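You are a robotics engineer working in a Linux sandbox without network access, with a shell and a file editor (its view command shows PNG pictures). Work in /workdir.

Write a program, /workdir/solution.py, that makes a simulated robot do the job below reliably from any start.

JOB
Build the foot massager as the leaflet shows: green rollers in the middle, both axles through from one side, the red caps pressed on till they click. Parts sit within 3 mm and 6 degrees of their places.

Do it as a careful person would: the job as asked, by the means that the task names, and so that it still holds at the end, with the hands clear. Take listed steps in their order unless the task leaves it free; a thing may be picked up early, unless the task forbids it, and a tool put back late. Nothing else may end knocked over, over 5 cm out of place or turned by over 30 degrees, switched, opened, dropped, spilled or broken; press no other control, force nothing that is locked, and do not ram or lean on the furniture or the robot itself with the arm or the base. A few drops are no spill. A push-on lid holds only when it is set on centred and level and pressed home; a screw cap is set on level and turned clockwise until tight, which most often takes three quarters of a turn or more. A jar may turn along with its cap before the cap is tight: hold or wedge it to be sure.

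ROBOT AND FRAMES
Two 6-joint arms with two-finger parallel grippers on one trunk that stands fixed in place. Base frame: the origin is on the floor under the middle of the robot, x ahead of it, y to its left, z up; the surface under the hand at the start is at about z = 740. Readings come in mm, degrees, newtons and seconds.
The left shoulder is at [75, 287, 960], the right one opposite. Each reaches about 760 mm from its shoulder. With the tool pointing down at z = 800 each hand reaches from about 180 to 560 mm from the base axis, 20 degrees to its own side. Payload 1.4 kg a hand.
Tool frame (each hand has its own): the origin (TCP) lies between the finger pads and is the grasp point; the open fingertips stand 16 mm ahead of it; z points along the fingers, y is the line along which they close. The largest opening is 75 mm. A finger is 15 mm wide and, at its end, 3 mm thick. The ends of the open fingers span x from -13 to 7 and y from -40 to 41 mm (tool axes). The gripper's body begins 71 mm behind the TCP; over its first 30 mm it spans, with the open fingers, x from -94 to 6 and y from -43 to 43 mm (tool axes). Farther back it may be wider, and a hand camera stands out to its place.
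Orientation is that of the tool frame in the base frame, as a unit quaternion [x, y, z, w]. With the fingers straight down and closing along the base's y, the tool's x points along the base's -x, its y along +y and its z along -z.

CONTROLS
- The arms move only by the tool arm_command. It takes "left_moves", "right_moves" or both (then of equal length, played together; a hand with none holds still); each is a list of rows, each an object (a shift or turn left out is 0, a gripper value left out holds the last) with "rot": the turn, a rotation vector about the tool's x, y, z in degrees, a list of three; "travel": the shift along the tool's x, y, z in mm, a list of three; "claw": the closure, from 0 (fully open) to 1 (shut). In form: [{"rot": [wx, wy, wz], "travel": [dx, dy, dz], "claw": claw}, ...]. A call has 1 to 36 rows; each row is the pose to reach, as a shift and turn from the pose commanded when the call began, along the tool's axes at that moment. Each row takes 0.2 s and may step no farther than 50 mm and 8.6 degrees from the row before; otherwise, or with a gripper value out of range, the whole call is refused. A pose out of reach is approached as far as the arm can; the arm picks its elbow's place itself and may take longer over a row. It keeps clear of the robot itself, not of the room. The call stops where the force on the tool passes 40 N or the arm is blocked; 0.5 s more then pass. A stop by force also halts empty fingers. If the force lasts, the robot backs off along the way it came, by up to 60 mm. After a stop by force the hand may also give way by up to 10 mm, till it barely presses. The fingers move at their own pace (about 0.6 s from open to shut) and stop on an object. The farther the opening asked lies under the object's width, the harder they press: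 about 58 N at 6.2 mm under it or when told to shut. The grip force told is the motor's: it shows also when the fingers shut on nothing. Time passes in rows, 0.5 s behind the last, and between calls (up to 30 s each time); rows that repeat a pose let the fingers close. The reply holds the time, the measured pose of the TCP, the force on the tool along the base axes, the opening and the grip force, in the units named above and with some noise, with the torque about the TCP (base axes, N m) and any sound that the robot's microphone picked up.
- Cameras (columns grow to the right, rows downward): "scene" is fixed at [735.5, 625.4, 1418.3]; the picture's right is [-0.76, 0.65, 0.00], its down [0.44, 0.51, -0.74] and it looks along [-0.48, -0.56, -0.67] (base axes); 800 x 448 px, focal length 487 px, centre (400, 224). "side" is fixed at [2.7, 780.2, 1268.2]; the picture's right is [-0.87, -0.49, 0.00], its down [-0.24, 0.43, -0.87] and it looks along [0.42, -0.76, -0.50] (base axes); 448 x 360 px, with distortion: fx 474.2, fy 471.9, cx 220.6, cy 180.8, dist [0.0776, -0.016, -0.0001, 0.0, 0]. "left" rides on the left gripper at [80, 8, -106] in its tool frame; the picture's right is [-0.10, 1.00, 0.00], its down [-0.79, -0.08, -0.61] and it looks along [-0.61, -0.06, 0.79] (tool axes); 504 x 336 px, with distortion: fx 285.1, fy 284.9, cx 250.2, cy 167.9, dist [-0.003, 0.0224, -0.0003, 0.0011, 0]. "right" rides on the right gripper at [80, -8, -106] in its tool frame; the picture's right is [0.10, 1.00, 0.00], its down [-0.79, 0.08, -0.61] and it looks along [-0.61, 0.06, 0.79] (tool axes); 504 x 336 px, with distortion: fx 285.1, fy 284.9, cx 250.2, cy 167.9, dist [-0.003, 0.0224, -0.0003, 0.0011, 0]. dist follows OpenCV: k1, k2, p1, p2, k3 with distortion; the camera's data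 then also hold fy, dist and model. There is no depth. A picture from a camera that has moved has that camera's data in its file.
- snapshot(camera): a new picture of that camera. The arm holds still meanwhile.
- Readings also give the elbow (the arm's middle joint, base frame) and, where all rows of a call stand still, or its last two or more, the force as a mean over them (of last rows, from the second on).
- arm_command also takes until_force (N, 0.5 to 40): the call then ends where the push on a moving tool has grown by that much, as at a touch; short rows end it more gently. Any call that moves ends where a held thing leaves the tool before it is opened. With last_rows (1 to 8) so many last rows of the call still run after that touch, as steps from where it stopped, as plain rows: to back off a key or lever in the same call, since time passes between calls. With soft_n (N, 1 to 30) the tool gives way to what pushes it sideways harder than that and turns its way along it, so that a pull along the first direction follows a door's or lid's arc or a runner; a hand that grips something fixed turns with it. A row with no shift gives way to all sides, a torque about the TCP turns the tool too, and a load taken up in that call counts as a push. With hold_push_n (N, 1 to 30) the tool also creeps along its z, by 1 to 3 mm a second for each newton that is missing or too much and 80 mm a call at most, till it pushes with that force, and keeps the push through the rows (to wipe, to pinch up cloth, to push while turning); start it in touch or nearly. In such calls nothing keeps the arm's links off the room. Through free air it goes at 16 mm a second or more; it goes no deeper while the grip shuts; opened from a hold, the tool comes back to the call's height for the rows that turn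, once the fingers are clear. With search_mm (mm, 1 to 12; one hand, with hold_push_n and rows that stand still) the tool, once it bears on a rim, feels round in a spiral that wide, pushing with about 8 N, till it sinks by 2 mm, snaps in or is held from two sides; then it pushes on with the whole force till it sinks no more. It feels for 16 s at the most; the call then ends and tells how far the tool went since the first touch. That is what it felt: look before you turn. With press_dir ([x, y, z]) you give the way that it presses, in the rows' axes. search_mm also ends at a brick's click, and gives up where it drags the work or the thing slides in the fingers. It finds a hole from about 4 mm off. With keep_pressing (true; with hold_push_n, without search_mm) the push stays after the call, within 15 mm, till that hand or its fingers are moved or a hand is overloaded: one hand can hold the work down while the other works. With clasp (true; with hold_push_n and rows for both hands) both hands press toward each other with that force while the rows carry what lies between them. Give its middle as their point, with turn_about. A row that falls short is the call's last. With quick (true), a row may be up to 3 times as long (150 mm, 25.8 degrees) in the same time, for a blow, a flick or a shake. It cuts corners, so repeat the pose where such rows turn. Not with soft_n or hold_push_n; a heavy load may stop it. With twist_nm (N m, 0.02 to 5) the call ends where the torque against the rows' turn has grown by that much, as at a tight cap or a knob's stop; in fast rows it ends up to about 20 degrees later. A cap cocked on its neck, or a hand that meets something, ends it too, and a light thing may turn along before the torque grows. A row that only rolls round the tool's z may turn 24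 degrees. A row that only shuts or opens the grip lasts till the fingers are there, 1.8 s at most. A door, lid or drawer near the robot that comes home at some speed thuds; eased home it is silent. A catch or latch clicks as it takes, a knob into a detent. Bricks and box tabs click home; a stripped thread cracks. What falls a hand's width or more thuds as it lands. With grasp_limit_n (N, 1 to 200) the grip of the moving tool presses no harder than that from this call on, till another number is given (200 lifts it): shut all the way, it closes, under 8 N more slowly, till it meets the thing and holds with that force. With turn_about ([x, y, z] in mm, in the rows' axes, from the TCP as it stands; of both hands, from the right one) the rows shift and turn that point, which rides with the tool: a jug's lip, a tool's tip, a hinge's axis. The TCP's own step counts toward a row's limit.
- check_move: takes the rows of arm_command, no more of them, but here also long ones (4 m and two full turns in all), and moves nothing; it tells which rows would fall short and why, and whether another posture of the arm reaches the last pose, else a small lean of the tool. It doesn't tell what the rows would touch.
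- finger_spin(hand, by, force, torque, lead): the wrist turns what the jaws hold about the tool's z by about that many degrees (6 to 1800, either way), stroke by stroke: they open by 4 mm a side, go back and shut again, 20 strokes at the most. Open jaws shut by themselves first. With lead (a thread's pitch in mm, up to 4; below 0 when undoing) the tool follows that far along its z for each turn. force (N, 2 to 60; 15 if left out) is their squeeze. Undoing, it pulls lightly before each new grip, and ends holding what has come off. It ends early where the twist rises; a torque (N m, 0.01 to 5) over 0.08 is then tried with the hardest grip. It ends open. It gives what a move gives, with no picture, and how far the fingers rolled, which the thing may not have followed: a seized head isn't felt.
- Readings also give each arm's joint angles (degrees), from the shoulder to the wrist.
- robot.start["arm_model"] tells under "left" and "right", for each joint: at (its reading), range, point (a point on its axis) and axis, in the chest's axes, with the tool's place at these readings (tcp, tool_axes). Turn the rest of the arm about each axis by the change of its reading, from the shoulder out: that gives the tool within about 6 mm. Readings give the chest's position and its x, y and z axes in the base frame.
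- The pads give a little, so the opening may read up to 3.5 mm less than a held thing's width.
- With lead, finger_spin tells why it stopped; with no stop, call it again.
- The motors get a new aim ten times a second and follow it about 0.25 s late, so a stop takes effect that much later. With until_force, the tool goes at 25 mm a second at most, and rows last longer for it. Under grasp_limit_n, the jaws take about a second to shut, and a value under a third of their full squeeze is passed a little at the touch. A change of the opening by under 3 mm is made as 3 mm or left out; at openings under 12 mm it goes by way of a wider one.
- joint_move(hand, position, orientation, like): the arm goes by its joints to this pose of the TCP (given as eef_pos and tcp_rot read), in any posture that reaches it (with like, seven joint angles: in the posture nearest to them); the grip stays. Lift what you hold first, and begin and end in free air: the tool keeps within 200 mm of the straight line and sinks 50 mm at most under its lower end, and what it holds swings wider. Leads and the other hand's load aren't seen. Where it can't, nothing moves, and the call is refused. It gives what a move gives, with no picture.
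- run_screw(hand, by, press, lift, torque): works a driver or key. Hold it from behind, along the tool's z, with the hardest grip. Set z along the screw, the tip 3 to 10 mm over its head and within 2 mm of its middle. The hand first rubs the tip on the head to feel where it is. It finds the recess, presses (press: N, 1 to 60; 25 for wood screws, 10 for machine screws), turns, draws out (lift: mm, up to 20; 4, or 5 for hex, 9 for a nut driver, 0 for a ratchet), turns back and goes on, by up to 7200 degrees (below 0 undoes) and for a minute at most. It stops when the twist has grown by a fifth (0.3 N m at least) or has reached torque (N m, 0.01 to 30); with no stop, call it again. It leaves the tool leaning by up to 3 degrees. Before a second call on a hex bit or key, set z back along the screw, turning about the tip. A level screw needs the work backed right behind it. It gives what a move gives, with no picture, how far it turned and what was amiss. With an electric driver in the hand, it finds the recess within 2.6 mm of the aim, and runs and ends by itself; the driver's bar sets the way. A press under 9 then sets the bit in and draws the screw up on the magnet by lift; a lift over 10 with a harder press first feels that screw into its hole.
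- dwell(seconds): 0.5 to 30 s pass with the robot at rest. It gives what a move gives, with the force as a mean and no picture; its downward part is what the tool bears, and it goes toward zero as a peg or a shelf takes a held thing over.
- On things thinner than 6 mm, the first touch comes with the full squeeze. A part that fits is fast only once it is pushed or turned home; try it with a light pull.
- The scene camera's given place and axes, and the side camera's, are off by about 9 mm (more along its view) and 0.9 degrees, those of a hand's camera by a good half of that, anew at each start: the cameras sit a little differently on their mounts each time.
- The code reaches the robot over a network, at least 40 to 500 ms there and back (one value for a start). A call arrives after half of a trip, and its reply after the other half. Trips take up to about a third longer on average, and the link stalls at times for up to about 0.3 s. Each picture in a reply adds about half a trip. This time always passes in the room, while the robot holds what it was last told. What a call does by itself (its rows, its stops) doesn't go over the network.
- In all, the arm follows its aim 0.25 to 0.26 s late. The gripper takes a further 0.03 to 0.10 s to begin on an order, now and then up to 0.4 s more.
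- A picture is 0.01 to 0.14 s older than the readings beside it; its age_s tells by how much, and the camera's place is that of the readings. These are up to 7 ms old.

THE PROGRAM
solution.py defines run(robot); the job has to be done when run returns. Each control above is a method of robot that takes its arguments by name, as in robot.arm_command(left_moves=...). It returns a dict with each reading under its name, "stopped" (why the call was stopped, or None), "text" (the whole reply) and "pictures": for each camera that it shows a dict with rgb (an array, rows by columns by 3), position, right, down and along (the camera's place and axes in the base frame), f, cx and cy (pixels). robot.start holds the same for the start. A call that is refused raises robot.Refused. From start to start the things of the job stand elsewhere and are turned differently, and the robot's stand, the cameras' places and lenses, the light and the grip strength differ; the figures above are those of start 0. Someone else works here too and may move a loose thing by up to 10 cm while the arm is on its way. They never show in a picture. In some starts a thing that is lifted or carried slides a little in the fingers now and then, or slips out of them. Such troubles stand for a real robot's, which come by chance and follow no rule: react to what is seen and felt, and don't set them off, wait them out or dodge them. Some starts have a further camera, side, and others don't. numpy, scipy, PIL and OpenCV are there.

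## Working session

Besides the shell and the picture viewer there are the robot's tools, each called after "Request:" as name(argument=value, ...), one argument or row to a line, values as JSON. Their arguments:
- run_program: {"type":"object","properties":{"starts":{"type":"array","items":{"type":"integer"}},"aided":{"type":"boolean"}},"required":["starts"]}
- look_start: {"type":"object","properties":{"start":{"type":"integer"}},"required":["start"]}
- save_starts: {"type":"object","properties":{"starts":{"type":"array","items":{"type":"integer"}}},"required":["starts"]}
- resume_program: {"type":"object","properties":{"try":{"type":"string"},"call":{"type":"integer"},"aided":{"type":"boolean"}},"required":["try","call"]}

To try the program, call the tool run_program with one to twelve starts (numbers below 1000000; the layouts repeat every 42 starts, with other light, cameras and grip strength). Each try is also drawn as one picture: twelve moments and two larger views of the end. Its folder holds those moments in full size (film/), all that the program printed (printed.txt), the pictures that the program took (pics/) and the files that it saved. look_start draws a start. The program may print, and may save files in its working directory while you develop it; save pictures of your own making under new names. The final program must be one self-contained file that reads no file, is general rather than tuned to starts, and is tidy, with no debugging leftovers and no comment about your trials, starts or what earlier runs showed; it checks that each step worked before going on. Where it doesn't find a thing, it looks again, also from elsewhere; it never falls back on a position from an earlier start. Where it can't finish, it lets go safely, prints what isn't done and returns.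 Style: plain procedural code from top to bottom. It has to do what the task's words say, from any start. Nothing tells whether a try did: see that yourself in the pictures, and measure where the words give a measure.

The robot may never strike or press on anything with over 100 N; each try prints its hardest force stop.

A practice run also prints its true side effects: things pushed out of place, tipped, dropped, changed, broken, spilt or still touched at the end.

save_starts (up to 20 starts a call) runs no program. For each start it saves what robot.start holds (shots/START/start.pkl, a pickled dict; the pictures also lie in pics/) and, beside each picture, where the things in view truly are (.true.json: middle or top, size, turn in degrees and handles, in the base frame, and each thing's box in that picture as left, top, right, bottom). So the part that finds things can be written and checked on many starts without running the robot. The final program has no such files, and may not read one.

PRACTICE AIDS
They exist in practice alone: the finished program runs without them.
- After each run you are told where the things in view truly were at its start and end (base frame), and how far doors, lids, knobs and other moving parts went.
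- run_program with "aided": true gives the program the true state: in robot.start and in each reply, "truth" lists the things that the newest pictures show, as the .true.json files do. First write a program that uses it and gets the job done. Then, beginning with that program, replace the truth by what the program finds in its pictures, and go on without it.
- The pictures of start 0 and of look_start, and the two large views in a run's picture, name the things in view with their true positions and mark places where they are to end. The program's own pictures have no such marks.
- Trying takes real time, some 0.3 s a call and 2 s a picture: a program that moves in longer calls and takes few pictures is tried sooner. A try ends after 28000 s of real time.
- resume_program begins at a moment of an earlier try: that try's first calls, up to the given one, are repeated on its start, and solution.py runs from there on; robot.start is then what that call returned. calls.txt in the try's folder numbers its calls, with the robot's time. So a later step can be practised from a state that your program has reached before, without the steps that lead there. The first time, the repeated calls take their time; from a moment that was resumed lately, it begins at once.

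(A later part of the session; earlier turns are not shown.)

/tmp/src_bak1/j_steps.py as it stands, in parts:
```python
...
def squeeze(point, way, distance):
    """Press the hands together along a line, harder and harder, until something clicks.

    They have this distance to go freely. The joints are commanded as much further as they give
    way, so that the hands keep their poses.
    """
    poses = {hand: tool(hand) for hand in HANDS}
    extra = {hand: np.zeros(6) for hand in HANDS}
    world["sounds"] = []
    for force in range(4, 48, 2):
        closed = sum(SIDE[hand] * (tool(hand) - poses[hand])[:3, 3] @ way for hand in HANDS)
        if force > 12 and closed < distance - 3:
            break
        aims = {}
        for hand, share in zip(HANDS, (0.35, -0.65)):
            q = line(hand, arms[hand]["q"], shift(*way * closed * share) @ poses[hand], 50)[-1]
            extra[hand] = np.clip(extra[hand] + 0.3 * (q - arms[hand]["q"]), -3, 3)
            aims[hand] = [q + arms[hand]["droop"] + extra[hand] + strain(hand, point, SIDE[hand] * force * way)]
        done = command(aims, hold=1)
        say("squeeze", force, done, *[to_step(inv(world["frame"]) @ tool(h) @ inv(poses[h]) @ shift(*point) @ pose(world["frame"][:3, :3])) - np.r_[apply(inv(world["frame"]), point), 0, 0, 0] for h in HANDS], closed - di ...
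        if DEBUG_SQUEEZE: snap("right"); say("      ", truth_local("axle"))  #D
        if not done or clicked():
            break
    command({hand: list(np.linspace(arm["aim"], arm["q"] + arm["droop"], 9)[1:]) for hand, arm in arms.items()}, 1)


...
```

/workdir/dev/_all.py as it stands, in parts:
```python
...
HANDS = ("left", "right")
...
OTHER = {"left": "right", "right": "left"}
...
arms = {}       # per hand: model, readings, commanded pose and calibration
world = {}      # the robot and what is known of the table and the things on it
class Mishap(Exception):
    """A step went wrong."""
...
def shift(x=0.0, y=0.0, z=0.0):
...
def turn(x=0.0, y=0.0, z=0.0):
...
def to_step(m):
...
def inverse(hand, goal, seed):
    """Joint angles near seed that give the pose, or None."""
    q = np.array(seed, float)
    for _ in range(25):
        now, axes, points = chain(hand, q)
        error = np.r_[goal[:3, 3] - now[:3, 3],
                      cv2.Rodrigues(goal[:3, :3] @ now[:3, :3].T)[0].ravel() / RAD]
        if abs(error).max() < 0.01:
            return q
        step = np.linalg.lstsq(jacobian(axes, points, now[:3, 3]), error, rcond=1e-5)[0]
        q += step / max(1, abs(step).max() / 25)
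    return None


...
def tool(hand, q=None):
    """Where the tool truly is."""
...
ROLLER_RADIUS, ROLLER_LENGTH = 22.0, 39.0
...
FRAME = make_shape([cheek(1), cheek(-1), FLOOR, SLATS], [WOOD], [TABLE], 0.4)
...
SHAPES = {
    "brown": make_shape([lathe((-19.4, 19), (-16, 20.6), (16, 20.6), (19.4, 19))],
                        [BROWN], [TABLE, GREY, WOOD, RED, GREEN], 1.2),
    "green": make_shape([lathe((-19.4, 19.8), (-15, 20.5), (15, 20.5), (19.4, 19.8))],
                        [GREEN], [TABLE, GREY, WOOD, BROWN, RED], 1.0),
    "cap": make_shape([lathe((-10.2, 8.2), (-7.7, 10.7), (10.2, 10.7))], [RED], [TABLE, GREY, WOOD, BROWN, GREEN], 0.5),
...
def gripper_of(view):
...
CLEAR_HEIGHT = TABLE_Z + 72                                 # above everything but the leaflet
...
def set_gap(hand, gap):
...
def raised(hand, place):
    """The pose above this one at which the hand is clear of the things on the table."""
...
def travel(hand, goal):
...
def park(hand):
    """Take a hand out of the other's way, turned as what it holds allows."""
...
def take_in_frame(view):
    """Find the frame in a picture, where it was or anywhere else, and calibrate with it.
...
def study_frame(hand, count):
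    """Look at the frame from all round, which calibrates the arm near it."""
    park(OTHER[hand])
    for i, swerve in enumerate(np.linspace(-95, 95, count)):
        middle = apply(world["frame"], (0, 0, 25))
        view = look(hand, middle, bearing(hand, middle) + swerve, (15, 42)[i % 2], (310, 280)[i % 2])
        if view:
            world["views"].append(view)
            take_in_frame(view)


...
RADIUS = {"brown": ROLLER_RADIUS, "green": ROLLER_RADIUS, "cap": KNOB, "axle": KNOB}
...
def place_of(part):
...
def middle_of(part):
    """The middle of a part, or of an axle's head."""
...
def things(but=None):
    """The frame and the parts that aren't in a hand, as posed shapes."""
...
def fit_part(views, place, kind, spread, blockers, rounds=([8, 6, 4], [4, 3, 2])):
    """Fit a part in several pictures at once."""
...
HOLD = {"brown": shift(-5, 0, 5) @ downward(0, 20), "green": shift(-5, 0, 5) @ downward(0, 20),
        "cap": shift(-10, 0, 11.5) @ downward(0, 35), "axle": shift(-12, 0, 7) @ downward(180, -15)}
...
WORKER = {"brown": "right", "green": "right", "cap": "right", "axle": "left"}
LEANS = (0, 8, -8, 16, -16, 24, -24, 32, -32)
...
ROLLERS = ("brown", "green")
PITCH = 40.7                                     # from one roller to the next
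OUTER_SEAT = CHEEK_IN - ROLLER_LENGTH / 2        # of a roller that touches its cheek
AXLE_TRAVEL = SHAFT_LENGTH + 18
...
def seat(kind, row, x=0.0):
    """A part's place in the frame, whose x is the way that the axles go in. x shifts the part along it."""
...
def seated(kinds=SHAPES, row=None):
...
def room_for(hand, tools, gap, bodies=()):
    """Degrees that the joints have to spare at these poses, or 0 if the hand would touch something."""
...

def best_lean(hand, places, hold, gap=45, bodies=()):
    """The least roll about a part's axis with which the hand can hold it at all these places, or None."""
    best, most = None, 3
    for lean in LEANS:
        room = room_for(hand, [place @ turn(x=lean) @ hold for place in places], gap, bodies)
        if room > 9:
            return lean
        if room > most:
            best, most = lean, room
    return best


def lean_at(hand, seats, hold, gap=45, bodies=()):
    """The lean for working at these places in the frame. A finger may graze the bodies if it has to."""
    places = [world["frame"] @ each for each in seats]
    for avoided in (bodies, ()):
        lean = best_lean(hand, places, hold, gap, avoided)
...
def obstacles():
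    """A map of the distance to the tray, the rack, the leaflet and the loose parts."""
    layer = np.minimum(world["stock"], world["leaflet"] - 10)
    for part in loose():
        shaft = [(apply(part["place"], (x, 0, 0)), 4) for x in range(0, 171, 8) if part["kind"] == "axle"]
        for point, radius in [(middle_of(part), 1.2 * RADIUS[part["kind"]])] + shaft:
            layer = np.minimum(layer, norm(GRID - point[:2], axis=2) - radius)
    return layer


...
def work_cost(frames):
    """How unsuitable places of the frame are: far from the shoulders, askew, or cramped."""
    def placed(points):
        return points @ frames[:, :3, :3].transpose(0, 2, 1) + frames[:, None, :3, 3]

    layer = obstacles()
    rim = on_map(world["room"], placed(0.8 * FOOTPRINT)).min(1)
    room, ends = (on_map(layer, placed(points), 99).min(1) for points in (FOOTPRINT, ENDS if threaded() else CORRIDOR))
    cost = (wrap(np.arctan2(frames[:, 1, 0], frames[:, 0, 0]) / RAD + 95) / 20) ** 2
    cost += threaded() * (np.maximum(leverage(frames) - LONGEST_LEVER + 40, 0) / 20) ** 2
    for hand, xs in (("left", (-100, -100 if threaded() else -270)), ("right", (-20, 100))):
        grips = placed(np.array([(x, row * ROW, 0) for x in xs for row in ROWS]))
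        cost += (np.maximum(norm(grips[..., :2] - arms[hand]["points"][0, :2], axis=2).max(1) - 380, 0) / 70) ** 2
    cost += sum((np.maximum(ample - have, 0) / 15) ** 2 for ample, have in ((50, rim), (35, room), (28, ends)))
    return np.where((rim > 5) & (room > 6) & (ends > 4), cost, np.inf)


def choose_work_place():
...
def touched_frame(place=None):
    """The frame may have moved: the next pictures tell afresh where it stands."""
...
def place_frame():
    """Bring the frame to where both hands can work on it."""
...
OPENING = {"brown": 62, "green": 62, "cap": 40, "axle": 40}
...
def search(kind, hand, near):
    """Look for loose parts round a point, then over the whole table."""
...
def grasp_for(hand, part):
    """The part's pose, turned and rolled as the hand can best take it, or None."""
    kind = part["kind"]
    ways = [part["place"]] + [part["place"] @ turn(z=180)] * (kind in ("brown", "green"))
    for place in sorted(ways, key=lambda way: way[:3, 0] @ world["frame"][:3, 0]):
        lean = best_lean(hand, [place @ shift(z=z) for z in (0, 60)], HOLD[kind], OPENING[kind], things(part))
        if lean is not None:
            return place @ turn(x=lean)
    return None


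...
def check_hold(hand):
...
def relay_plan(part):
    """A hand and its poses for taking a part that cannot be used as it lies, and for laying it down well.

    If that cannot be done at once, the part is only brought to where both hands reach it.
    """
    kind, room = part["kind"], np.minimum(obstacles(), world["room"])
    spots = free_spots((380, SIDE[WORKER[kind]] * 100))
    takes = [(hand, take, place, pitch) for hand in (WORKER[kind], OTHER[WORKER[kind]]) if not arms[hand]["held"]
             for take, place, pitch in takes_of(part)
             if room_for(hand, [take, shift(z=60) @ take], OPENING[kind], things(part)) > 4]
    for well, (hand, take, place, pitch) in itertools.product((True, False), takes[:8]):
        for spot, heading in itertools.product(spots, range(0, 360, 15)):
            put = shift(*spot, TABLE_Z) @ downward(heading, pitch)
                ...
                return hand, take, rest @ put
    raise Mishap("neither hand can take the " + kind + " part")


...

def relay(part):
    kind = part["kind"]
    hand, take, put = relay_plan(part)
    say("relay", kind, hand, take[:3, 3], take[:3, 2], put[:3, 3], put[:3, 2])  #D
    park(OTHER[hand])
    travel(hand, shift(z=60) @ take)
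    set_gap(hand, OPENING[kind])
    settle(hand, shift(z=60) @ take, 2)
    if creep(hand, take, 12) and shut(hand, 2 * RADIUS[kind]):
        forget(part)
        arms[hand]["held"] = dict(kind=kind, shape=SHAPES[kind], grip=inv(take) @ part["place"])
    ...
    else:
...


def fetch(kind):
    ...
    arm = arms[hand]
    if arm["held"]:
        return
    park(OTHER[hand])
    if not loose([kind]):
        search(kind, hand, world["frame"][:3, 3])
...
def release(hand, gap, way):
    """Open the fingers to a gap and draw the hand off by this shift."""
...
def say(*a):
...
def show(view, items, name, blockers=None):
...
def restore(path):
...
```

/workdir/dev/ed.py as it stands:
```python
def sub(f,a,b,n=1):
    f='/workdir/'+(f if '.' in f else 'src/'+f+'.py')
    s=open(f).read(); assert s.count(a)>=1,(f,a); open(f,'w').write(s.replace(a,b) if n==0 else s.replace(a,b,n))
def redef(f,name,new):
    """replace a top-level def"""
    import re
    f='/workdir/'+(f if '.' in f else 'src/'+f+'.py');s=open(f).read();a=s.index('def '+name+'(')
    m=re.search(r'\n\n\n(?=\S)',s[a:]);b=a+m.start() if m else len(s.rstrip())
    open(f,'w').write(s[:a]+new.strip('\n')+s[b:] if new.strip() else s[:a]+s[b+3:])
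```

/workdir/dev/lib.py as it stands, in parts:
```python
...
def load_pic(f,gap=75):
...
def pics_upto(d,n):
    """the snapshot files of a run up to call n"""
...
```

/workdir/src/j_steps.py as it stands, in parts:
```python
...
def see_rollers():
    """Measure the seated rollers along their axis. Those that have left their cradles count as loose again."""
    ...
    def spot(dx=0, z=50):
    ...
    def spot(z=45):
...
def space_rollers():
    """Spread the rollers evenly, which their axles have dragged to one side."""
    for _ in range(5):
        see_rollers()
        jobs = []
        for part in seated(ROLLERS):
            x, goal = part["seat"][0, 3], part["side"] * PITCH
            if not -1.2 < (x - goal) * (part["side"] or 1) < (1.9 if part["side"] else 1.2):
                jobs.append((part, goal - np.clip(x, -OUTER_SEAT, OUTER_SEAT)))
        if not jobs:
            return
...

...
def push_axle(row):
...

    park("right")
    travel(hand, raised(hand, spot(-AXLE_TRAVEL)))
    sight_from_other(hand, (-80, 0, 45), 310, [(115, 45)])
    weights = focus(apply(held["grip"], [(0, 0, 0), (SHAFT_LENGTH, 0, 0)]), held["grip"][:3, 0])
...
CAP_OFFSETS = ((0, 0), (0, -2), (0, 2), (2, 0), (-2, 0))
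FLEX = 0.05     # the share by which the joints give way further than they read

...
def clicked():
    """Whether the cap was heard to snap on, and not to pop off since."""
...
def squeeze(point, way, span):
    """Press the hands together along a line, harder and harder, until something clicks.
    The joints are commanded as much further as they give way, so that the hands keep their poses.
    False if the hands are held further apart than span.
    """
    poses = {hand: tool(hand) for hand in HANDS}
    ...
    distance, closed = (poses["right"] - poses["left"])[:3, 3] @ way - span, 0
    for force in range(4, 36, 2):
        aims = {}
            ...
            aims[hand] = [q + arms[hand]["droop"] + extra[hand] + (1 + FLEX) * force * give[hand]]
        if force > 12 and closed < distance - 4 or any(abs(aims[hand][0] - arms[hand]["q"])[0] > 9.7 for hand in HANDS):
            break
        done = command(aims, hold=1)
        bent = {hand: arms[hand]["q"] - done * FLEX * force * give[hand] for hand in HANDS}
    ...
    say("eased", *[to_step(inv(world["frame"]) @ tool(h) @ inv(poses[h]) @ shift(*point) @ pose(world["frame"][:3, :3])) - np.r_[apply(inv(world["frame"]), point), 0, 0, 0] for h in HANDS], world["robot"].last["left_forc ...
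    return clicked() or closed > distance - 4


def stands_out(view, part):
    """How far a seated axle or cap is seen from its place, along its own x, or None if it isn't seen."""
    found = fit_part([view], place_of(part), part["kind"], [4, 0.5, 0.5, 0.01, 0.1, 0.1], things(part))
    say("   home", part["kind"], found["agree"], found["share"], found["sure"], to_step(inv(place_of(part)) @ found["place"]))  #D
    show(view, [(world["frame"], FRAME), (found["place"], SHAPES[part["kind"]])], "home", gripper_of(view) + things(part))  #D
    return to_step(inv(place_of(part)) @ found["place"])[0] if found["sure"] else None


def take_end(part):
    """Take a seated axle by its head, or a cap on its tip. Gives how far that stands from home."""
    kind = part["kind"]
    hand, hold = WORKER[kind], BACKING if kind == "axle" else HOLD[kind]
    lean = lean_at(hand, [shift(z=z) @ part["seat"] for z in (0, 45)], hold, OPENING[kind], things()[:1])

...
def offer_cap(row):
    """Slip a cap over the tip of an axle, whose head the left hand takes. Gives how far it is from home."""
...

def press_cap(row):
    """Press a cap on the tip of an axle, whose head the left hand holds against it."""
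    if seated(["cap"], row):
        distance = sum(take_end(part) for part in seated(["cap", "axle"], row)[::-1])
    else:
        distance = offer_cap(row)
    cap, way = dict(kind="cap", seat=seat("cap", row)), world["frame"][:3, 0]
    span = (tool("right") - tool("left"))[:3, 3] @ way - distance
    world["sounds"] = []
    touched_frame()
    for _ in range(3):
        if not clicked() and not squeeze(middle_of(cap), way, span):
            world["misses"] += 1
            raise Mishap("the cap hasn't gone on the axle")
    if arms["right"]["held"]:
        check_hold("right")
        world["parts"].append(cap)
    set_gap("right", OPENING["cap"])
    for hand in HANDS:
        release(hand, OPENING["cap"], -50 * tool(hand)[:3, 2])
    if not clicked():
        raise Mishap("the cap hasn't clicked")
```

View /tmp/m.png

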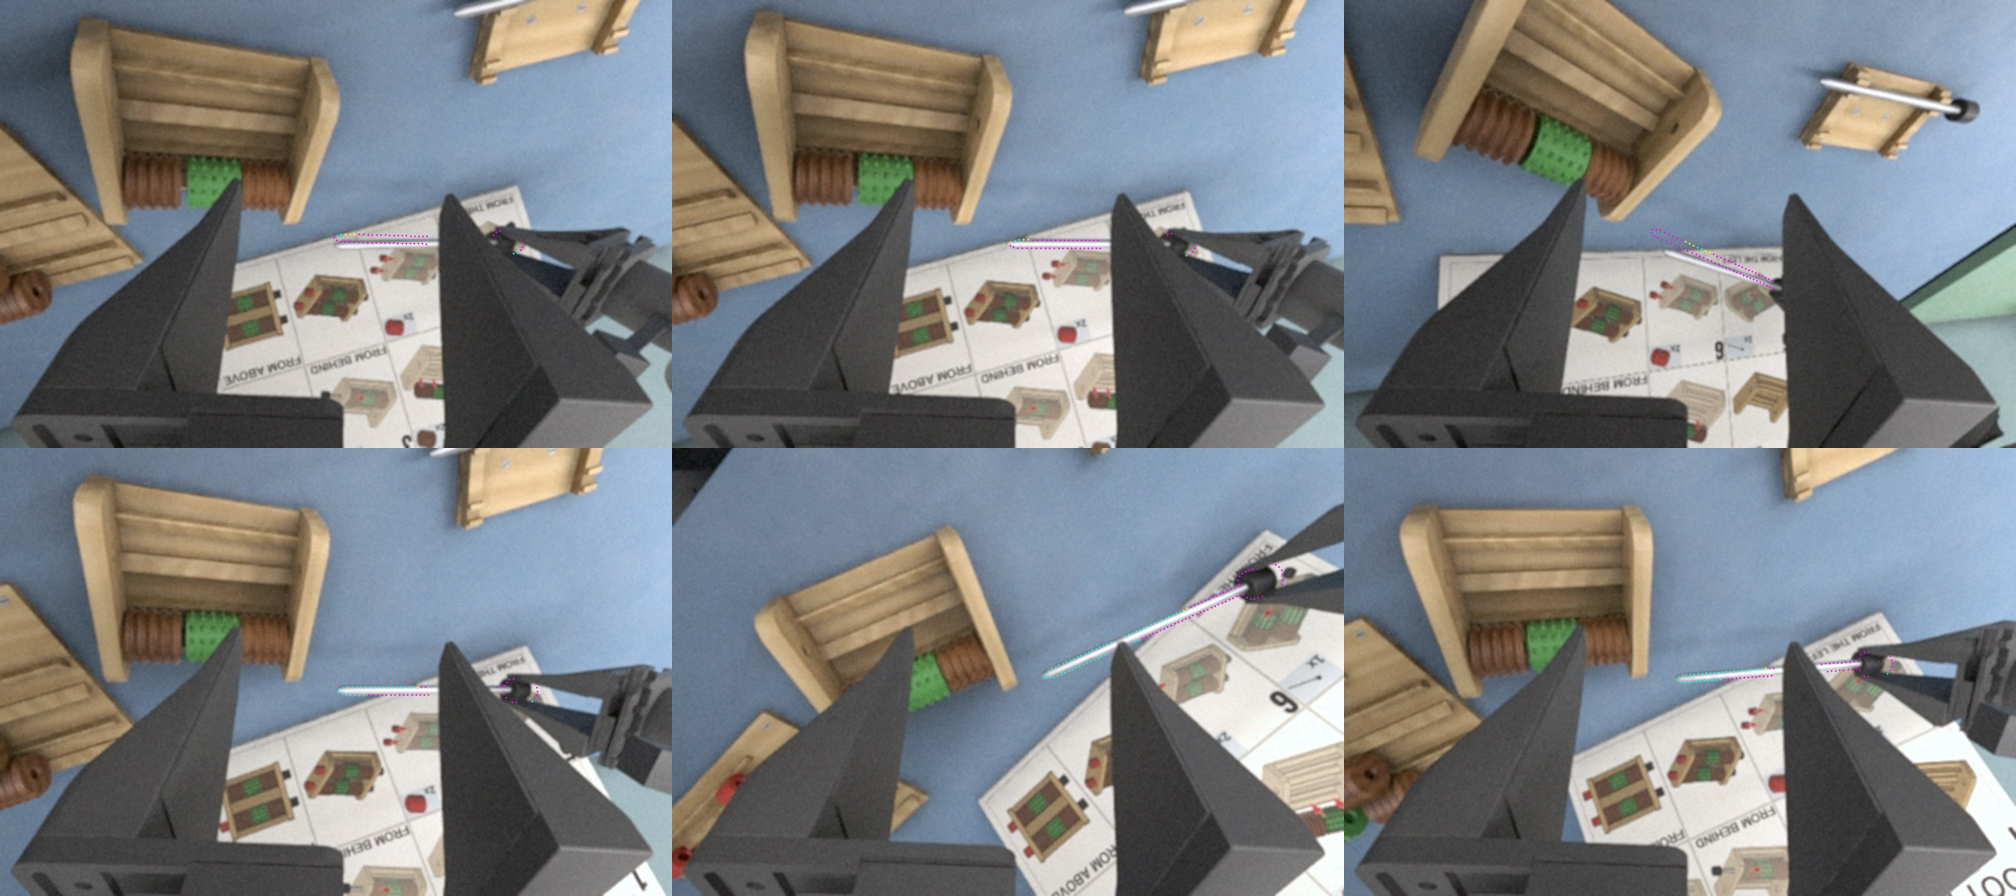

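```bash
cd /workdir && rm -rf /tmp/src_bak3 && cp -r src /tmp/src_bak3 && python3 - <<'E'
import sys; sys.path.insert(0,'dev')
from ed import *
# 1a approach pose
redef('h_frame','best_lean','''
def best_lean(hand, places, hold, gap=45, bodies=()):
    """The least roll about a part's axis with which the hand can hold it at all these places, or None.

    The hand has to get there from above the first of them.
    """
    places = [shift(z=max(0, CLEAR_HEIGHT + 6 + ROLLER_RADIUS - places[0][2, 3])) @ places[0], *places]
    best, most = None, 3
    for lean in LEANS:
        room = room_for(hand, [place @ turn(x=lean) @ hold for place in places], gap, bodies)
        if room > 9:
            return lean
        if room > most:
            best, most = lean, room
    return best
''')
sub('j_steps','lean = lean_at(hand, [shift(z=z) @ part["seat"] for z in (0, 45)], hold, OPENING[kind], things()[:1])',
 'lean = lean_at(hand, [part["seat"] @ shift(x) for x in (-25, 0)], hold, OPENING[kind], things()[:1])')
sub('i_handling','''    if arm["held"]:
        return
    park(OTHER[hand])
''','''    park(OTHER[hand])
    if arm["held"]:
        return
''')
sub('i_handling','lean = best_lean(hand, [place @ shift(z=z) for z in (0, 60)], HOLD[kind], OPENING[kind], things(part))',
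 'lean = best_lean(hand, [place @ shift(z=z) for z in (60, 0)], HOLD[kind], OPENING[kind], things(part))')
# 2
redef('j_steps','stands_out','''
def stands_out(view, part):
    """How far a seated axle or cap is seen from its place, along its own x, or None if it isn't seen."""
    fits = [fit_part([view], place_of(part) @ shift(x), part["kind"], [4, 0.5, 0.5, 0.01, 0.1, 0.1], things(part))
            for x in (0, -5, -10, -15)]
    found = max(fits, key=lambda each: each["agree"] * each["share"] ** 2)
    say("   home", part["kind"], [(f["agree"], round(f["share"], 2), round(to_step(inv(place_of(part)) @ f["place"])[0], 1)) for f in fits], to_step(inv(place_of(part)) @ found["place"]))  #D
    show(view, [(world["frame"], FRAME), (found["place"], SHAPES[part["kind"]])], "home", gripper_of(view) + things(part))  #D
    return to_step(inv(place_of(part)) @ found["place"])[0] if found["sure"] else None
''')
sub('j_steps','''    False if the hands are held further apart than span.
''','''    Gives how much closer than span they have come.
''')
sub('j_steps','for force in range(4, 36, 2):','for force in range(4, 48, 2):')
sub('j_steps','''        if force > 12 and closed < distance - 4 or any(abs(aims[hand][0] - arms[hand]["q"])[0] > 9.7 for hand in HANDS):
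            break
''','''        lead = max(abs(aims[hand][0] - arms[hand]["q"])[0] for hand in HANDS)
        if lead > 9.7 or force > 12 and abs(closed - distance - 1) > CAP_PLAY:
            break
''')
sub('j_steps','    return clicked() or closed > distance - 4\n','    return closed - distance\n')
sub('j_steps','FLEX = 0.05 ','CAP_PLAY = 5    # how far from its depth a cap may seem that is on the tip of its axle\nFLEX = 0.05 ')
redef('j_steps','press_cap','''
def press_cap(row):
    """Press a cap on the tip of an axle, whose head the left hand holds against it.

    A cap that doesn't click is drawn off and offered again. As it may have slid in the fingers, it
    is now and then left on the tip instead, and taken afresh.
    """
    if seated(["cap"], row):
        distance = sum(take_end(part) for part in seated(["cap", "axle"], row)[::-1])
    else:
        distance = offer_cap(row)
    cap, way = dict(kind="cap", seat=seat("cap", row)), world["frame"][:3, 0]
    span = (tool("right") - tool("left"))[:3, 3] @ way - distance
    world["sounds"] = []
    touched_frame()
    for _ in range(2):
        depth = squeeze(middle_of(cap), way, span) - 1
        if clicked() or abs(depth) > CAP_PLAY:
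            break
    world["misses"] += not clicked()
    if arms["right"]["held"]:
        if not clicked() and (depth < -CAP_PLAY or world["misses"] % 2):
            raise Mishap("the cap hasn't gone on the axle")
        check_hold("right")
        world["parts"].append(cap)
    set_gap("right", OPENING["cap"])
    for hand in HANDS:
        release(hand, OPENING["cap"], -50 * tool(hand)[:3, 2])
    if not clicked():
        raise Mishap("the cap hasn't clicked")
''')
sub('h_frame','''        for point, radius in [(middle_of(part), 1.2 * RADIUS[part["kind"]])] + shaft:''',
'''        for point, radius in [(middle_of(part), 1.2 * RADIUS[part["kind"]] + part.get("berth", 0))] + shaft:''')
sub('h_frame','''    """How unsuitable places of the frame are: far from the shoulders, askew, or cramped."""''',
'''    """How unsuitable places of the frame are: far from the shoulders, askew, cramped, or far to draw it to."""''')
sub('h_frame','''    for hand, xs in (("left", (-100, -100 if''','''    cost += bool(seated()) * (norm(frames[:, :2, 3] - world["frame"][:2, 3], axis=1) / 80) ** 2
    for hand, xs in (("left", (-100, -100 if''')
sub('i_handling','''    If that cannot be done at once, the part is only brought to where both hands reach it.
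    """''','''    If that cannot be done at once, the part is only brought to where both hands reach it. None if
    neither hand can take it.
    """''')
sub('i_handling','''    raise Mishap("neither hand can take the " + kind + " part")
''','''    return None
''')
sub('i_handling','''def relay(part):
    kind = part["kind"]
    hand, take, put = relay_plan(part)
''','''def relay(part):
    """Lay a part afresh, or else move the frame, which may hem it in."""
    kind, plan = part["kind"], relay_plan(part)
    if plan is None:
        part["berth"] = 45
        place_frame()
        search(kind, WORKER[kind], middle_of(part))
        raise Mishap("neither hand could take the " + kind + " part")
    hand, take, put = plan
''')
# 3
sub('j_steps','''    park("right")
    travel(hand, raised(hand, spot(-AXLE_TRAVEL)))
''','''    near = seat("axle", -1, -AXLE_TRAVEL)       # here the table is behind the steel, and not the white leaflet
    travel(hand, raised(hand, world["frame"] @ near @ turn(x=lean_at(hand, [near], HOLD["axle"])) @ inv(held["grip"])))
''')
# 4
sub('j_steps','''    for _ in range(5):
        see_rollers()
        jobs = []
        for part in seated(ROLLERS):
            x, goal = part["seat"][0, 3], part["side"] * PITCH
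            if not -1.2 < (x - goal) * (part["side"] or 1) < (1.9 if part["side"] else 1.2):
                jobs.append((part, goal - np.clip(x, -OUTER_SEAT, OUTER_SEAT)))
''','''    for tolerance in (1.2, 1.2, 1.4, 1.7, 2.0):
        see_rollers()
        jobs = [(part, part["side"] * PITCH - np.clip(part["seat"][0, 3], -OUTER_SEAT, OUTER_SEAT))
                for part in seated(ROLLERS)]
        jobs = [(part, way) for part, way in jobs if (way * part["side"] or abs(way)) > tolerance]
''')
E
grep -n "def space_rollers" -A16 src/j_steps.py; cat dev/lib.py | head -60
```

```text
117:def space_rollers():
118-    """Spread the rollers evenly, which their axles have dragged to one side."""
119-    for tolerance in (1.2, 1.2, 1.4, 1.7, 2.0):
120-        see_rollers()
121-        jobs = [(part, part["side"] * PITCH - np.clip(part["seat"][0, 3], -OUTER_SEAT, OUTER_SEAT))
122-                for part in seated(ROLLERS)]
123-        jobs = [(part, way) for part, way in jobs if (way * part["side"] or abs(way)) > tolerance]
124-        if not jobs:
125-            return
126-        for part, distance in sorted(jobs, key=lambda job: -job[0]["side"] * np.sign(job[1])):
127-            shift_roller(part, distance)
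128-        say("TRUTH", truth_local())  #D
129-    raise Mishap("the rollers don't stay evenly spaced")
130-
131-
132-# ---------------------------------------------------------------- the axles
133-
"""offline access to the solution's pieces"""
import glob,pickle,os,json,time
_src=''.join(open(f).read() for f in sorted(glob.glob('/workdir/src/*.py')))+open('/workdir/dev/devkit.py').read()
open('/workdir/dev/_all.py','w').write(_src)
exec(compile(_src,'/workdir/dev/_all.py','exec'))
DEV['offline']=True
np.set_printoptions(precision=2,suppress=True,linewidth=200)
from mont import mont
def begin_offline(st):
    arms.clear();world.clear();world.update(sightings=[],stands=[],views=[])
    for h in HANDS: set_up_arm(h,st)
    note(st)
    return {h:sight_fingers(prepare(h,st['pictures'][h])) for h in HANDS}
def crop(view,im,pt,r,k):
    u,v=(pixels(view,np.array(pt))*k).astype(int);im=np.pad(im,((r*k*2,)*2,(r*k*2,)*2,(0,0)));u=np.clip(u,-r*k,504*k)+2*r*k;v=np.clip(v,-r*k,336*k)+2*r*k
    return np.ascontiguousarray(im[v-r*k:v+r*k,u-r*k:u+r*k])
def load_pic(f,gap=75):
    p=json.load(open(f[:-4]+'.json'));p['rgb']=np.array(Image.open(f).convert('RGB'));h='left' if 'left' in f.split('/')[-1] else 'right'
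    arms[h]['gap']=gap;C=given_camera(p)@inv(arms[h]['mount']);arms[h]['q']=joints_for(h,arms[h]['base']@C)+arms[h]['zero']
    return mask_gripper(prepare(h,p))

def pics_upto(d,n):
    """the snapshot files of a run up to call n"""
    pics=sorted((p for p in glob.glob(d+'/pics/*.png') if not os.path.basename(p).startswith('000')),key=lambda p:int(os.path.basename(p).split('_')[0]))
    k=sum('snapshot' in l and int(l.split()[0])<=n for l in open(d+'/calls.txt'))
    return pics[:k]
```

```bash
cd /workdir && cat > /tmp/t1.py <<'E'
import sys; sys.path.insert(0,'/workdir/dev')
from lib import *
import lib
seen=set()
for f in sorted(glob.glob('/workdir/runs/03[4-9]*/state_studied.pkl'))[::-1]:
    s=f.split('/')[-2].split('start')[1]
    if s in seen: continue
    seen.add(s)
    world.clear(); restore(f); world['failures']=0
    t=time.time()
    old=[l for l in open(os.path.dirname(f)+'/log.txt') if 'work place' in l][:1]
    print(s, old[0].strip() if old else '')
    try: choose_work_place()
    except Mishap as e: print(e)
    print('   ',round(time.time()-t,1))
E
python3 /tmp/t1.py
cat > /tmp/t2.py <<'E'
import sys; sys.path.insert(0,'/workdir/dev')
from lib import *
d='/workdir/runs/039_start10'
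restore(d+'/state_squared.pkl'); world['failures']=0
p=pics_upto(d,668)[-1]
v=load_pic(p,40); take_in_frame(v)
print(stands_out(v,seated(['axle'],1)[0]), stands_out(v,seated(['axle'],-1)[0]))
E
python3 /tmp/t2.py
```

```text
9 [49 112s] work place [370.  90.] -115.00 6.92 5.05 8
[49 112s] work place [370.  80.] -115.00 7.23 5.05 8
    1.0
8 [48 101s] work place [380. -60.] -110.00 3.06 2.80 8
[48 101s] work place [380. -60.] -110.00 3.06 2.80 8
    0.5
6 [49 87s] work place [390.  40.] -105.00 4.38 4.31 8
[49 87s] work place [390.  40.] -105.00 4.38 4.31 8
    0.5
5 [48 108s] work place [350. 120.] -110.00 10.00 6.81 8
[48 108s] work place [350. 120.] -110.00 10.00 6.81 8
    3.1
4 [49 90s] work place [400. -50.] -115.00 5.23 2.84 8
[49 90s] work place [400. -50.] -115.00 5.23 2.84 8
    0.8
23 [49 90s] work place [470. -10.] -105.00 10.09 3.89 8
[49 90s] work place [470. -10.] -105.00 10.09 3.89 8
    1.4
15 [49 105s] work place [370.  40.] -110.00 4.32 4.27 8
[49 105s] work place [370.  40.] -110.00 4.32 4.27 8
    0.6
10 [49 100s] work place [450. -60.] -115.00 9.96 3.78 8
[49 100s] work place [450. -60.] -115.00 9.96 3.78 8
    1.5
37 [45 88s] work place [350.  90.] -110.00 5.50 3.35
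[45 88s] work place [350.  90.] -110.00 5.50 3.35 8
    1.3
28 [49 104s] work place [370. -10.] -110.00 2.68 2.68
[49 104s] work place [370. -10.] -110.00 2.68 2.68 8
    0.6
21 [49 104s] work place [380. -10.] -110.00 3.25 3.06
[49 104s] work place [380. -10.] -110.00 3.25 3.06 8
    0.5
11 [49 96s] work place [420. -60.] -120.00 11.16 3.62
[49 96s] work place [420. -60.] -120.00 11.16 3.62 8
    1.5
[646 1010s] frame seen left 105 0.92 [-1.12  0.11 -0.33  0.41 -0.09  0.25]
[646 1010s]    home axle [(np.int64(17), np.float64(0.65), np.float64(0.6)), (np.int64(39), np.float64(1.0), np.float64(-6.7)), (np.int64(39), np.float64(1.0), np.float64(-6.9)), (np.int64(29), np.float64(0.71), np.float64(-9.4))] [-6.68 -0.    0.1   0.   -0.    0.  ]
[646 1010s]    home axle [(np.int64(36), np.float64(0.92), np.float64(-2.8)), (np.int64(35), np.float64(0.9), np.float64(-3.0)), (np.int64(35), np.float64(0.9), np.float64(-3.1)), (np.int64(22), np.float64(0.52), np.float64(-14.1))] [-2.85 -0.15  0.11 -0.   -0.   -0.  ]
-6.677392066745867 -2.8460427884511645
```

```bash
cd /workdir && python3 build.py dev
```

```text
2257 lines
```

Request:
run_program(
  starts=[5,10,37,12,13,16,17,19,22,24],
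  aided=true,
)

```text
start 5: the program ran to its end; ended at 935 s after 573 calls; force stops 0; side effects: none; picture: runs/040_start5/film.png
truly, at the start (base frame, mm): massager frame middle [421.0, 209.0, 767.0], turned -85.0 degrees; ribbed roller middle [476.0, -20.0, 772.0], turned 65.0 degrees; studded roller middle [476.0, -160.0, 772.0], turned -96.0 degrees; ribbed roller middle [401.0, -90.0, 772.0], turned -145.0 degrees; ribbed roller middle [401.0, -160.0, 772.0], turned -158.0 degrees; studded roller middle [401.0, -20.0, 772.0], turned -12.0 degrees; ribbed roller middle [476.0, -90.0, 772.0], turned -96.0 degrees; steel axle middle [304.0, 421.0, 760.0], turned 0.0 degrees; steel axle middle [358.0, 421.0, 760.0], turned 0.0 degrees; axle cap middle [341.0, -61.0, 761.0], turned 90.0 degrees; axle cap middle [341.0, -121.0, 761.0], turned 90.0 degrees; leaflet middle [668.0, 219.0, 873.0], turned -96.0 degrees
truly, at the end (base frame, mm): massager frame middle [367.0, 119.0, 767.0], turned -110.0 degrees; ribbed roller middle [412.0, 147.0, 774.0], turned -20.0 degrees; studded roller middle [476.0, -160.0, 772.0], turned -96.0 degrees; ribbed roller middle [368.0, 122.0, 777.0], turned -20.0 degrees; ribbed roller middle [401.0, -160.0, 772.0], turned -158.0 degrees; studded roller middle [401.0, -22.0, 772.0], turned 0.0 degrees; ribbed roller middle [488.0, 76.0, 762.0], turned 2.0 degrees; steel axle middle [304.0, 421.0, 760.0], turned 0.0 degrees; steel axle middle [358.0, 421.0, 760.0], turned 0.0 degrees; axle cap middle [341.0, -61.0, 761.0], turned 90.0 degrees; axle cap middle [341.0, -121.0, 761.0], turned 90.0 degrees; leaflet middle [668.0, 219.0, 873.0], turned -96.0 degrees
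Mishap: the right hand was stopped on its way
Mishap: the roller meets something on its way down
Mishap: the roller meets something on its way down
Mishap: the roller meets something on its way down
Mishap: the roller meets something on its way down
Mishap: the roller meets something on its way down
Mishap: the roller meets something on its way down
Mishap: the roller meets something on its way down
Mishap: the roller meets something on its way down
NOT DONE row1

start 10: the program ran to its end; ended at 1558 s after 991 calls; force stops 0; side effects: none; picture: runs/040_start10/film.png
truly, at the start (base frame, mm): massager frame middle [487.0, -1.0, 767.0], turned -104.0 degrees; ribbed roller middle [576.0, -220.0, 772.0], turned 65.0 degrees; studded roller middle [576.0, -360.0, 772.0], turned -96.0 degrees; ribbed roller middle [501.0, -290.0, 772.0], turned -145.0 degrees; ribbed roller middle [501.0, -360.0, 772.0], turned -158.0 degrees; studded roller middle [501.0, -220.0, 772.0], turned -12.0 degrees; ribbed roller middle [576.0, -290.0, 772.0], turned -96.0 degrees; steel axle middle [404.0, 221.0, 760.0], turned 0.0 degrees; steel axle middle [458.0, 221.0, 760.0], turned 0.0 degrees; axle cap middle [441.0, -261.0, 761.0], turned 90.0 degrees; axle cap middle [441.0, -321.0, 761.0], turned 90.0 degrees
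truly, at the end (base frame, mm): massager frame middle [389.0, -25.0, 767.0], turned -88.0 degrees; ribbed roller middle [421.0, 17.0, 774.0], turned 2.0 degrees; studded roller middle [356.0, -26.0, 774.0], turned -178.0 degrees; ribbed roller middle [423.0, -67.0, 774.0], turned 2.0 degrees; ribbed roller middle [357.0, -69.0, 774.0], turned -178.0 degrees; studded roller middle [422.0, -24.0, 774.0], turned 2.0 degrees; ribbed roller middle [355.0, 14.0, 774.0], turned -178.0 degrees; steel axle middle [356.0, -24.0, 775.0], turned 2.0 degrees; steel axle middle [422.0, -22.0, 775.0], turned 2.0 degrees; axle cap middle [424.0, -111.0, 775.0], turned 2.0 degrees; axle cap middle [358.0, -113.0, 775.0], turned 2.0 degrees
Mishap: the axle has caught on its way
Mishap: the brown part has slipped out
Mishap: the brown part hasn't come up with the fingers
BUILT

start 37: the program ran to its end; ended at 1177 s after 796 calls; force stops 0; side effects: none; picture: runs/040_start37/film.png
truly, at the start (base frame, mm): massager frame middle [524.0, 300.0, 767.0], turned -82.0 degrees; ribbed roller middle [476.0, -70.0, 772.0], turned 65.0 degrees; studded roller middle [476.0, -210.0, 772.0], turned -96.0 degrees; ribbed roller middle [401.0, -140.0, 772.0], turned -145.0 degrees; ribbed roller middle [401.0, -210.0, 772.0], turned -158.0 degrees; studded roller middle [401.0, -70.0, 772.0], turned -12.0 degrees; ribbed roller middle [476.0, -140.0, 772.0], turned -96.0 degrees; steel axle middle [304.0, 371.0, 760.0], turned 0.0 degrees; steel axle middle [358.0, 371.0, 760.0], turned 0.0 degrees; axle cap middle [341.0, -111.0, 761.0], turned 90.0 degrees; axle cap middle [341.0, -171.0, 761.0], turned 90.0 degrees; leaflet middle [744.0, 168.0, 873.0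], turned -96.0 degrees
truly, at the end (base frame, mm): massager frame middle [310.0, 80.0, 767.0], turned -90.0 degrees; ribbed roller middle [343.0, 120.0, 774.0], turned 0.0 degrees; studded roller middle [277.0, 79.0, 774.0], turned 0.0 degrees; ribbed roller middle [343.0, 38.0, 774.0], turned -180.0 degrees; ribbed roller middle [277.0, 38.0, 774.0], turned 0.0 degrees; studded roller middle [343.0, 80.0, 774.0], turned 0.0 degrees; ribbed roller middle [277.0, 119.0, 774.0], turned 0.0 degrees; steel axle middle [277.0, 82.0, 775.0], turned 0.0 degrees; steel axle middle [343.0, 83.0, 775.0], turned 0.0 degrees; axle cap middle [344.0, -7.0, 775.0], turned -180.0 degrees; axle cap middle [278.0, -7.0, 775.0], turned -180.0 degrees
BUILT

start 12: the program ran to its end; ended at 1111 s after 761 calls; force stops 0; side effects: none; picture: runs/040_start12/film.png
truly, at the start (base frame, mm): massager frame middle [500.0, 104.0, 767.0], turned 27.0 degrees; ribbed roller middle [576.0, -120.0, 772.0], turned 65.0 degrees; studded roller middle [576.0, -260.0, 772.0], turned -96.0 degrees; ribbed roller middle [501.0, -190.0, 772.0], turned -145.0 degrees; ribbed roller middle [501.0, -260.0, 772.0], turned -158.0 degrees; studded roller middle [501.0, -120.0, 772.0], turned -12.0 degrees; ribbed roller middle [576.0, -190.0, 772.0], turned -96.0 degrees; steel axle middle [404.0, 321.0, 760.0], turned 0.0 degrees; steel axle middle [458.0, 321.0, 760.0], turned 0.0 degrees; axle cap middle [441.0, -161.0, 761.0], turned 90.0 degrees; axle cap middle [441.0, -221.0, 761.0], turned 90.0 degrees
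truly, at the end (base frame, mm): massager frame middle [392.0, 35.0, 767.0], turned 88.0 degrees; ribbed roller middle [426.0, 75.0, 774.0], turned -2.0 degrees; studded roller middle [359.0, 36.0, 774.0], turned 178.0 degrees; ribbed roller middle [424.0, -9.0, 774.0], turned -2.0 degrees; ribbed roller middle [358.0, -6.0, 774.0], turned 178.0 degrees; studded roller middle [425.0, 34.0, 774.0], turned -2.0 degrees; ribbed roller middle [360.0, 78.0, 774.0], turned 178.0 degrees; steel axle middle [425.0, 36.0, 775.0], turned -2.0 degrees; steel axle middle [359.0, 38.0, 775.0], turned -2.0 degrees; axle cap middle [422.0, -53.0, 775.0], turned 178.0 degrees; axle cap middle [356.0, -51.0, 775.0], turned 178.0 degrees
BUILT

start 13: the program ran to its end; ended at 1086 s after 740 calls; force stops 0; side effects: none; picture: runs/040_start13/film.png
truly, at the start (base frame, mm): massager frame middle [522.0, 98.0, 767.0], turned 90.0 degrees; ribbed roller middle [576.0, -120.0, 772.0], turned 65.0 degrees; studded roller middle [576.0, -260.0, 772.0], turned -96.0 degrees; ribbed roller middle [501.0, -190.0, 772.0], turned -145.0 degrees; ribbed roller middle [501.0, -260.0, 772.0], turned -158.0 degrees; studded roller middle [501.0, -120.0, 772.0], turned -12.0 degrees; ribbed roller middle [576.0, -190.0, 772.0], turned -96.0 degrees; steel axle middle [404.0, 321.0, 760.0], turned 0.0 degrees; steel axle middle [458.0, 321.0, 760.0], turned 0.0 degrees; axle cap middle [441.0, -161.0, 761.0], turned 90.0 degrees; axle cap middle [441.0, -221.0, 761.0], turned 90.0 degrees
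truly, at the end (base frame, mm): massager frame middle [397.0, 38.0, 767.0], turned 90.0 degrees; ribbed roller middle [430.0, 80.0, 774.0], turned -180.0 degrees; studded roller middle [364.0, 38.0, 774.0], turned -180.0 degrees; ribbed roller middle [430.0, -4.0, 774.0], turned 0.0 degrees; ribbed roller middle [364.0, -4.0, 774.0], turned -180.0 degrees; studded roller middle [430.0, 39.0, 774.0], turned 0.0 degrees; ribbed roller middle [364.0, 79.0, 774.0], turned -180.0 degrees; steel axle middle [430.0, 41.0, 775.0], turned 0.0 degrees; steel axle middle [364.0, 41.0, 775.0], turned 0.0 degrees; axle cap middle [430.0, -48.0, 775.0], turned 180.0 degrees; axle cap middle [364.0, -48.0, 775.0], turned 180.0 degrees
Mishap: the brown part hasn't come up with the fingers
BUILT

start 16: the program ran to its end; ended at 662 s after 368 calls; force stops 0; side effects: none; picture: runs/040_start16/film.png
truly, at the start (base frame, mm): massager frame middle [516.0, 52.0, 767.0], turned -157.0 degrees; ribbed roller middle [576.0, -170.0, 772.0], turned 65.0 degrees; studded roller middle [576.0, -310.0, 772.0], turned -96.0 degrees; ribbed roller middle [501.0, -240.0, 772.0], turned -145.0 degrees; ribbed roller middle [501.0, -310.0, 772.0], turned -158.0 degrees; studded roller middle [501.0, -170.0, 772.0], turned -12.0 degrees; ribbed roller middle [576.0, -240.0, 772.0], turned -96.0 degrees; steel axle middle [404.0, 271.0, 760.0], turned 0.0 degrees; steel axle middle [458.0, 271.0, 760.0], turned 0.0 degrees; axle cap middle [441.0, -211.0, 761.0], turned 90.0 degrees; axle cap middle [441.0, -271.0, 761.0], turned 90.0 degrees
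truly, at the end (base frame, mm): massager frame middle [358.0, 76.0, 767.0], turned -80.0 degrees; ribbed roller middle [383.0, 123.0, 773.0], turned -170.0 degrees; studded roller middle [576.0, -310.0, 772.0], turned -96.0 degrees; ribbed roller middle [398.0, 40.0, 773.0], turned -170.0 degrees; ribbed roller middle [501.0, -310.0, 772.0], turned -158.0 degrees; studded roller middle [360.0, -62.0, 762.0], turned 0.0 degrees; ribbed roller middle [576.0, -240.0, 772.0], turned -96.0 degrees; steel axle middle [404.0, 271.0, 760.0], turned 0.0 degrees; steel axle middle [458.0, 271.0, 760.0], turned 0.0 degrees; axle cap middle [441.0, -211.0, 761.0], turned 90.0 degrees; axle cap middle [441.0, -271.0, 761.0], turned 90.0 degrees
Mishap: the frame isn't where it was
Mishap: the frame isn't where it was
Mishap: the frame isn't where it was
Mishap: the frame isn't where it was
Mishap: the frame isn't where it was
Mishap: the frame isn't where it was
Mishap: the frame isn't where it was
Mishap: the frame isn't where it was
Mishap: the frame isn't where it was
NOT DONE row1

start 17: the program ran to its end; ended at 1642 s after 1135 calls; force stops 0; side effects: none; picture: runs/040_start17/film.png
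truly, at the start (base frame, mm): massager frame middle [483.0, 278.0, 767.0], turned -22.0 degrees; ribbed roller middle [476.0, -20.0, 772.0], turned 65.0 degrees; studded roller middle [476.0, -160.0, 772.0], turned -96.0 degrees; ribbed roller middle [401.0, -90.0, 772.0], turned -145.0 degrees; ribbed roller middle [401.0, -160.0, 772.0], turned -158.0 degrees; studded roller middle [401.0, -20.0, 772.0], turned -12.0 degrees; ribbed roller middle [476.0, -90.0, 772.0], turned -96.0 degrees; steel axle middle [304.0, 421.0, 760.0], turned 0.0 degrees; steel axle middle [358.0, 421.0, 760.0], turned 0.0 degrees; axle cap middle [341.0, -61.0, 761.0], turned 90.0 degrees; axle cap middle [341.0, -121.0, 761.0], turned 90.0 degrees; leaflet middle [760.0, 180.0, 873.0], turned -82.0 degrees
truly, at the end (base frame, mm): massager frame middle [350.0, 113.0, 767.0], turned -114.0 degrees; ribbed roller middle [398.0, 138.0, 774.0], turned -24.0 degrees; studded roller middle [320.0, 126.0, 774.0], turned -24.0 degrees; ribbed roller middle [363.0, 61.0, 774.0], turned -24.0 degrees; ribbed roller middle [303.0, 89.0, 774.0], turned -24.0 degrees; studded roller middle [380.0, 99.0, 774.0], turned -24.0 degrees; ribbed roller middle [337.0, 163.0, 774.0], turned -24.0 degrees; steel axle middle [322.0, 129.0, 775.0], turned -24.0 degrees; steel axle middle [381.0, 102.0, 775.0], turned -24.0 degrees; axle cap middle [345.0, 20.0, 775.0], turned -22.0 degrees; axle cap middle [285.0, 48.0, 775.0], turned 156.0 degrees
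Mishap: the roller meets something on its way down
Mishap: the roller meets something on its way down
Mishap: the axle has caught on its way
Mishap: the axle has caught on its way
BUILT

start 19: the program ran to its end; ended at 1305 s after 814 calls; force stops 0; side effects: none; picture: runs/040_start19/film.png
truly, at the start (base frame, mm): massager frame middle [428.0, -11.0, 767.0], turned 125.0 degrees; ribbed roller middle [476.0, -220.0, 772.0], turned 65.0 degrees; studded roller middle [476.0, -360.0, 772.0], turned -96.0 degrees; ribbed roller middle [401.0, -290.0, 772.0], turned -145.0 degrees; ribbed roller middle [401.0, -360.0, 772.0], turned -158.0 degrees; studded roller middle [401.0, -220.0, 772.0], turned -12.0 degrees; ribbed roller middle [476.0, -290.0, 772.0], turned -96.0 degrees; steel axle middle [304.0, 221.0, 760.0], turned 0.0 degrees; steel axle middle [358.0, 221.0, 760.0], turned 0.0 degrees; axle cap middle [341.0, -261.0, 761.0], turned 90.0 degrees; axle cap middle [341.0, -321.0, 761.0], turned 90.0 degrees
truly, at the end (base frame, mm): massager frame middle [323.0, -51.0, 767.0], turned 86.0 degrees; ribbed roller middle [358.0, -18.0, 774.0], turned -4.0 degrees; studded roller middle [289.0, -52.0, 774.0], turned -4.0 degrees; ribbed roller middle [352.0, -96.0, 774.0], turned -4.0 degrees; ribbed roller middle [287.0, -91.0, 774.0], turned -4.0 degrees; studded roller middle [355.0, -57.0, 774.0], turned -4.0 degrees; ribbed roller middle [292.0, -13.0, 774.0], turned -4.0 degrees; steel axle middle [290.0, -44.0, 775.0], turned -4.0 degrees; steel axle middle [356.0, -51.0, 775.0], turned -4.0 degrees; axle cap middle [349.0, -140.0, 775.0], turned 176.0 degrees; axle cap middle [341.0, -330.0, 761.0],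 turned 180.0 degrees
Mishap: the cap part hasn't come up with the fingers
Mishap: the cap part hasn't come up with the fingers
Mishap: the cap part hasn't come up with the fingers
Mishap: the cap part hasn't come up with the fingers
Mishap: the cap part hasn't come up with the fingers
Mishap: the cap part hasn't come up with the fingers
Mishap: the cap part hasn't come up with the fingers
Mishap: the cap part hasn't come up with the fingers
Mishap: the cap part hasn't come up with the fingers
NOT DONE cap-1

start 22: the program ran to its end; ended at 742 s after 484 calls; force stops 0; side effects: none; picture: runs/040_start22/film.png
truly, at the start (base frame, mm): massager frame middle [479.0, 127.0, 767.0], turned -12.0 degrees; ribbed roller middle [576.0, -20.0, 772.0], turned 65.0 degrees; studded roller middle [576.0, -160.0, 772.0], turned -96.0 degrees; ribbed roller middle [501.0, -90.0, 772.0], turned -145.0 degrees; ribbed roller middle [501.0, -160.0, 772.0], turned -158.0 degrees; studded roller middle [501.0, -20.0, 772.0], turned -12.0 degrees; ribbed roller middle [576.0, -90.0, 772.0], turned -96.0 degrees; steel axle middle [404.0, 421.0, 760.0], turned 0.0 degrees; steel axle middle [458.0, 421.0, 760.0], turned 0.0 degrees; axle cap middle [441.0, -61.0, 761.0], turned 90.0 degrees; axle cap middle [441.0, -121.0, 761.0], turned 90.0 degrees
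truly, at the end (base frame, mm): massager frame middle [372.0, 109.0, 767.0], turned -80.0 degrees; ribbed roller middle [411.0, 81.0, 774.0], turned -170.0 degrees; studded roller middle [576.0, -160.0, 772.0], turned -96.0 degrees; ribbed roller middle [397.0, 155.0, 773.0], turned 10.0 degrees; studded roller middle [501.0, -20.0, 772.0], turned 180.0 degrees; ribbed roller middle [350.0, -34.0, 762.0], turned -179.0 degrees; steel axle middle [404.0, 421.0, 760.0], turned 0.0 degrees; steel axle middle [458.0, 421.0, 760.0], turned 0.0 degrees; axle cap middle [441.0, -61.0, 761.0], turned 90.0 degrees; axle cap middle [441.0, -121.0, 761.0], turned 90.0 degrees
Mishap: the brown part hasn't come up with the fingers
Mishap: the brown part hasn't come up with the fingers
Mishap: the brown part hasn't come up with the fingers
Mishap: the roller meets something on its way down
Mishap: the roller meets something on its way down
Mishap: the roller meets something on its way down
Mishap: the roller meets something on its way down
Mishap: the roller meets something on its way down
Mishap: the frame isn't where it was
NOT DONE row1

start 24: the program ran to its end; ended at 1095 s after 682 calls; force stops 0; side effects: none; picture: runs/040_start24/film.png
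truly, at the start (base frame, mm): massager frame middle [463.0, 63.0, 767.0], turned 85.0 degrees; ribbed roller middle [426.0, -70.0, 772.0], turned 65.0 degrees; studded roller middle [426.0, -210.0, 772.0], turned -96.0 degrees; ribbed roller middle [351.0, -140.0, 772.0], turned -145.0 degrees; ribbed roller middle [351.0, -210.0, 772.0], turned -158.0 degrees; studded roller middle [351.0, -70.0, 772.0], turned -12.0 degrees; ribbed roller middle [426.0, -140.0, 772.0], turned -96.0 degrees; steel axle middle [254.0, 371.0, 760.0], turned 0.0 degrees; steel axle middle [308.0, 371.0, 760.0], turned 0.0 degrees; axle cap middle [291.0, -111.0, 761.0], turned 90.0 degrees; axle cap middle [291.0, -171.0, 761.0], turned 90.0 degrees; leaflet middle [684.0, 199.0, 873.0], turned -94.0 degrees
truly, at the end (base frame, mm): massager frame middle [337.0, 88.0, 767.0], turned 75.0 degrees; ribbed roller middle [379.0, 117.0, 774.0], turned -15.0 degrees; studded roller middle [305.0, 96.0, 774.0], turned -15.0 degrees; ribbed roller middle [358.0, 39.0, 774.0], turned -15.0 degrees; ribbed roller middle [294.0, 56.0, 774.0], turned -15.0 degrees; studded roller middle [368.0, 78.0, 774.0], turned -15.0 degrees; ribbed roller middle [316.0, 135.0, 774.0], turned -15.0 degrees; steel axle middle [306.0, 99.0, 775.0], turned -15.0 degrees; steel axle middle [369.0, 82.0, 775.0], turned -15.0 degrees; axle cap middle [346.0, -5.0, 775.0], turned 165.0 degrees; axle cap middle [282.0, 12.0, 775.0], turned -14.0 degrees; leaflet middle [684.0, 199.0, 873.0], turned -94.0 degrees
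BUILT
```

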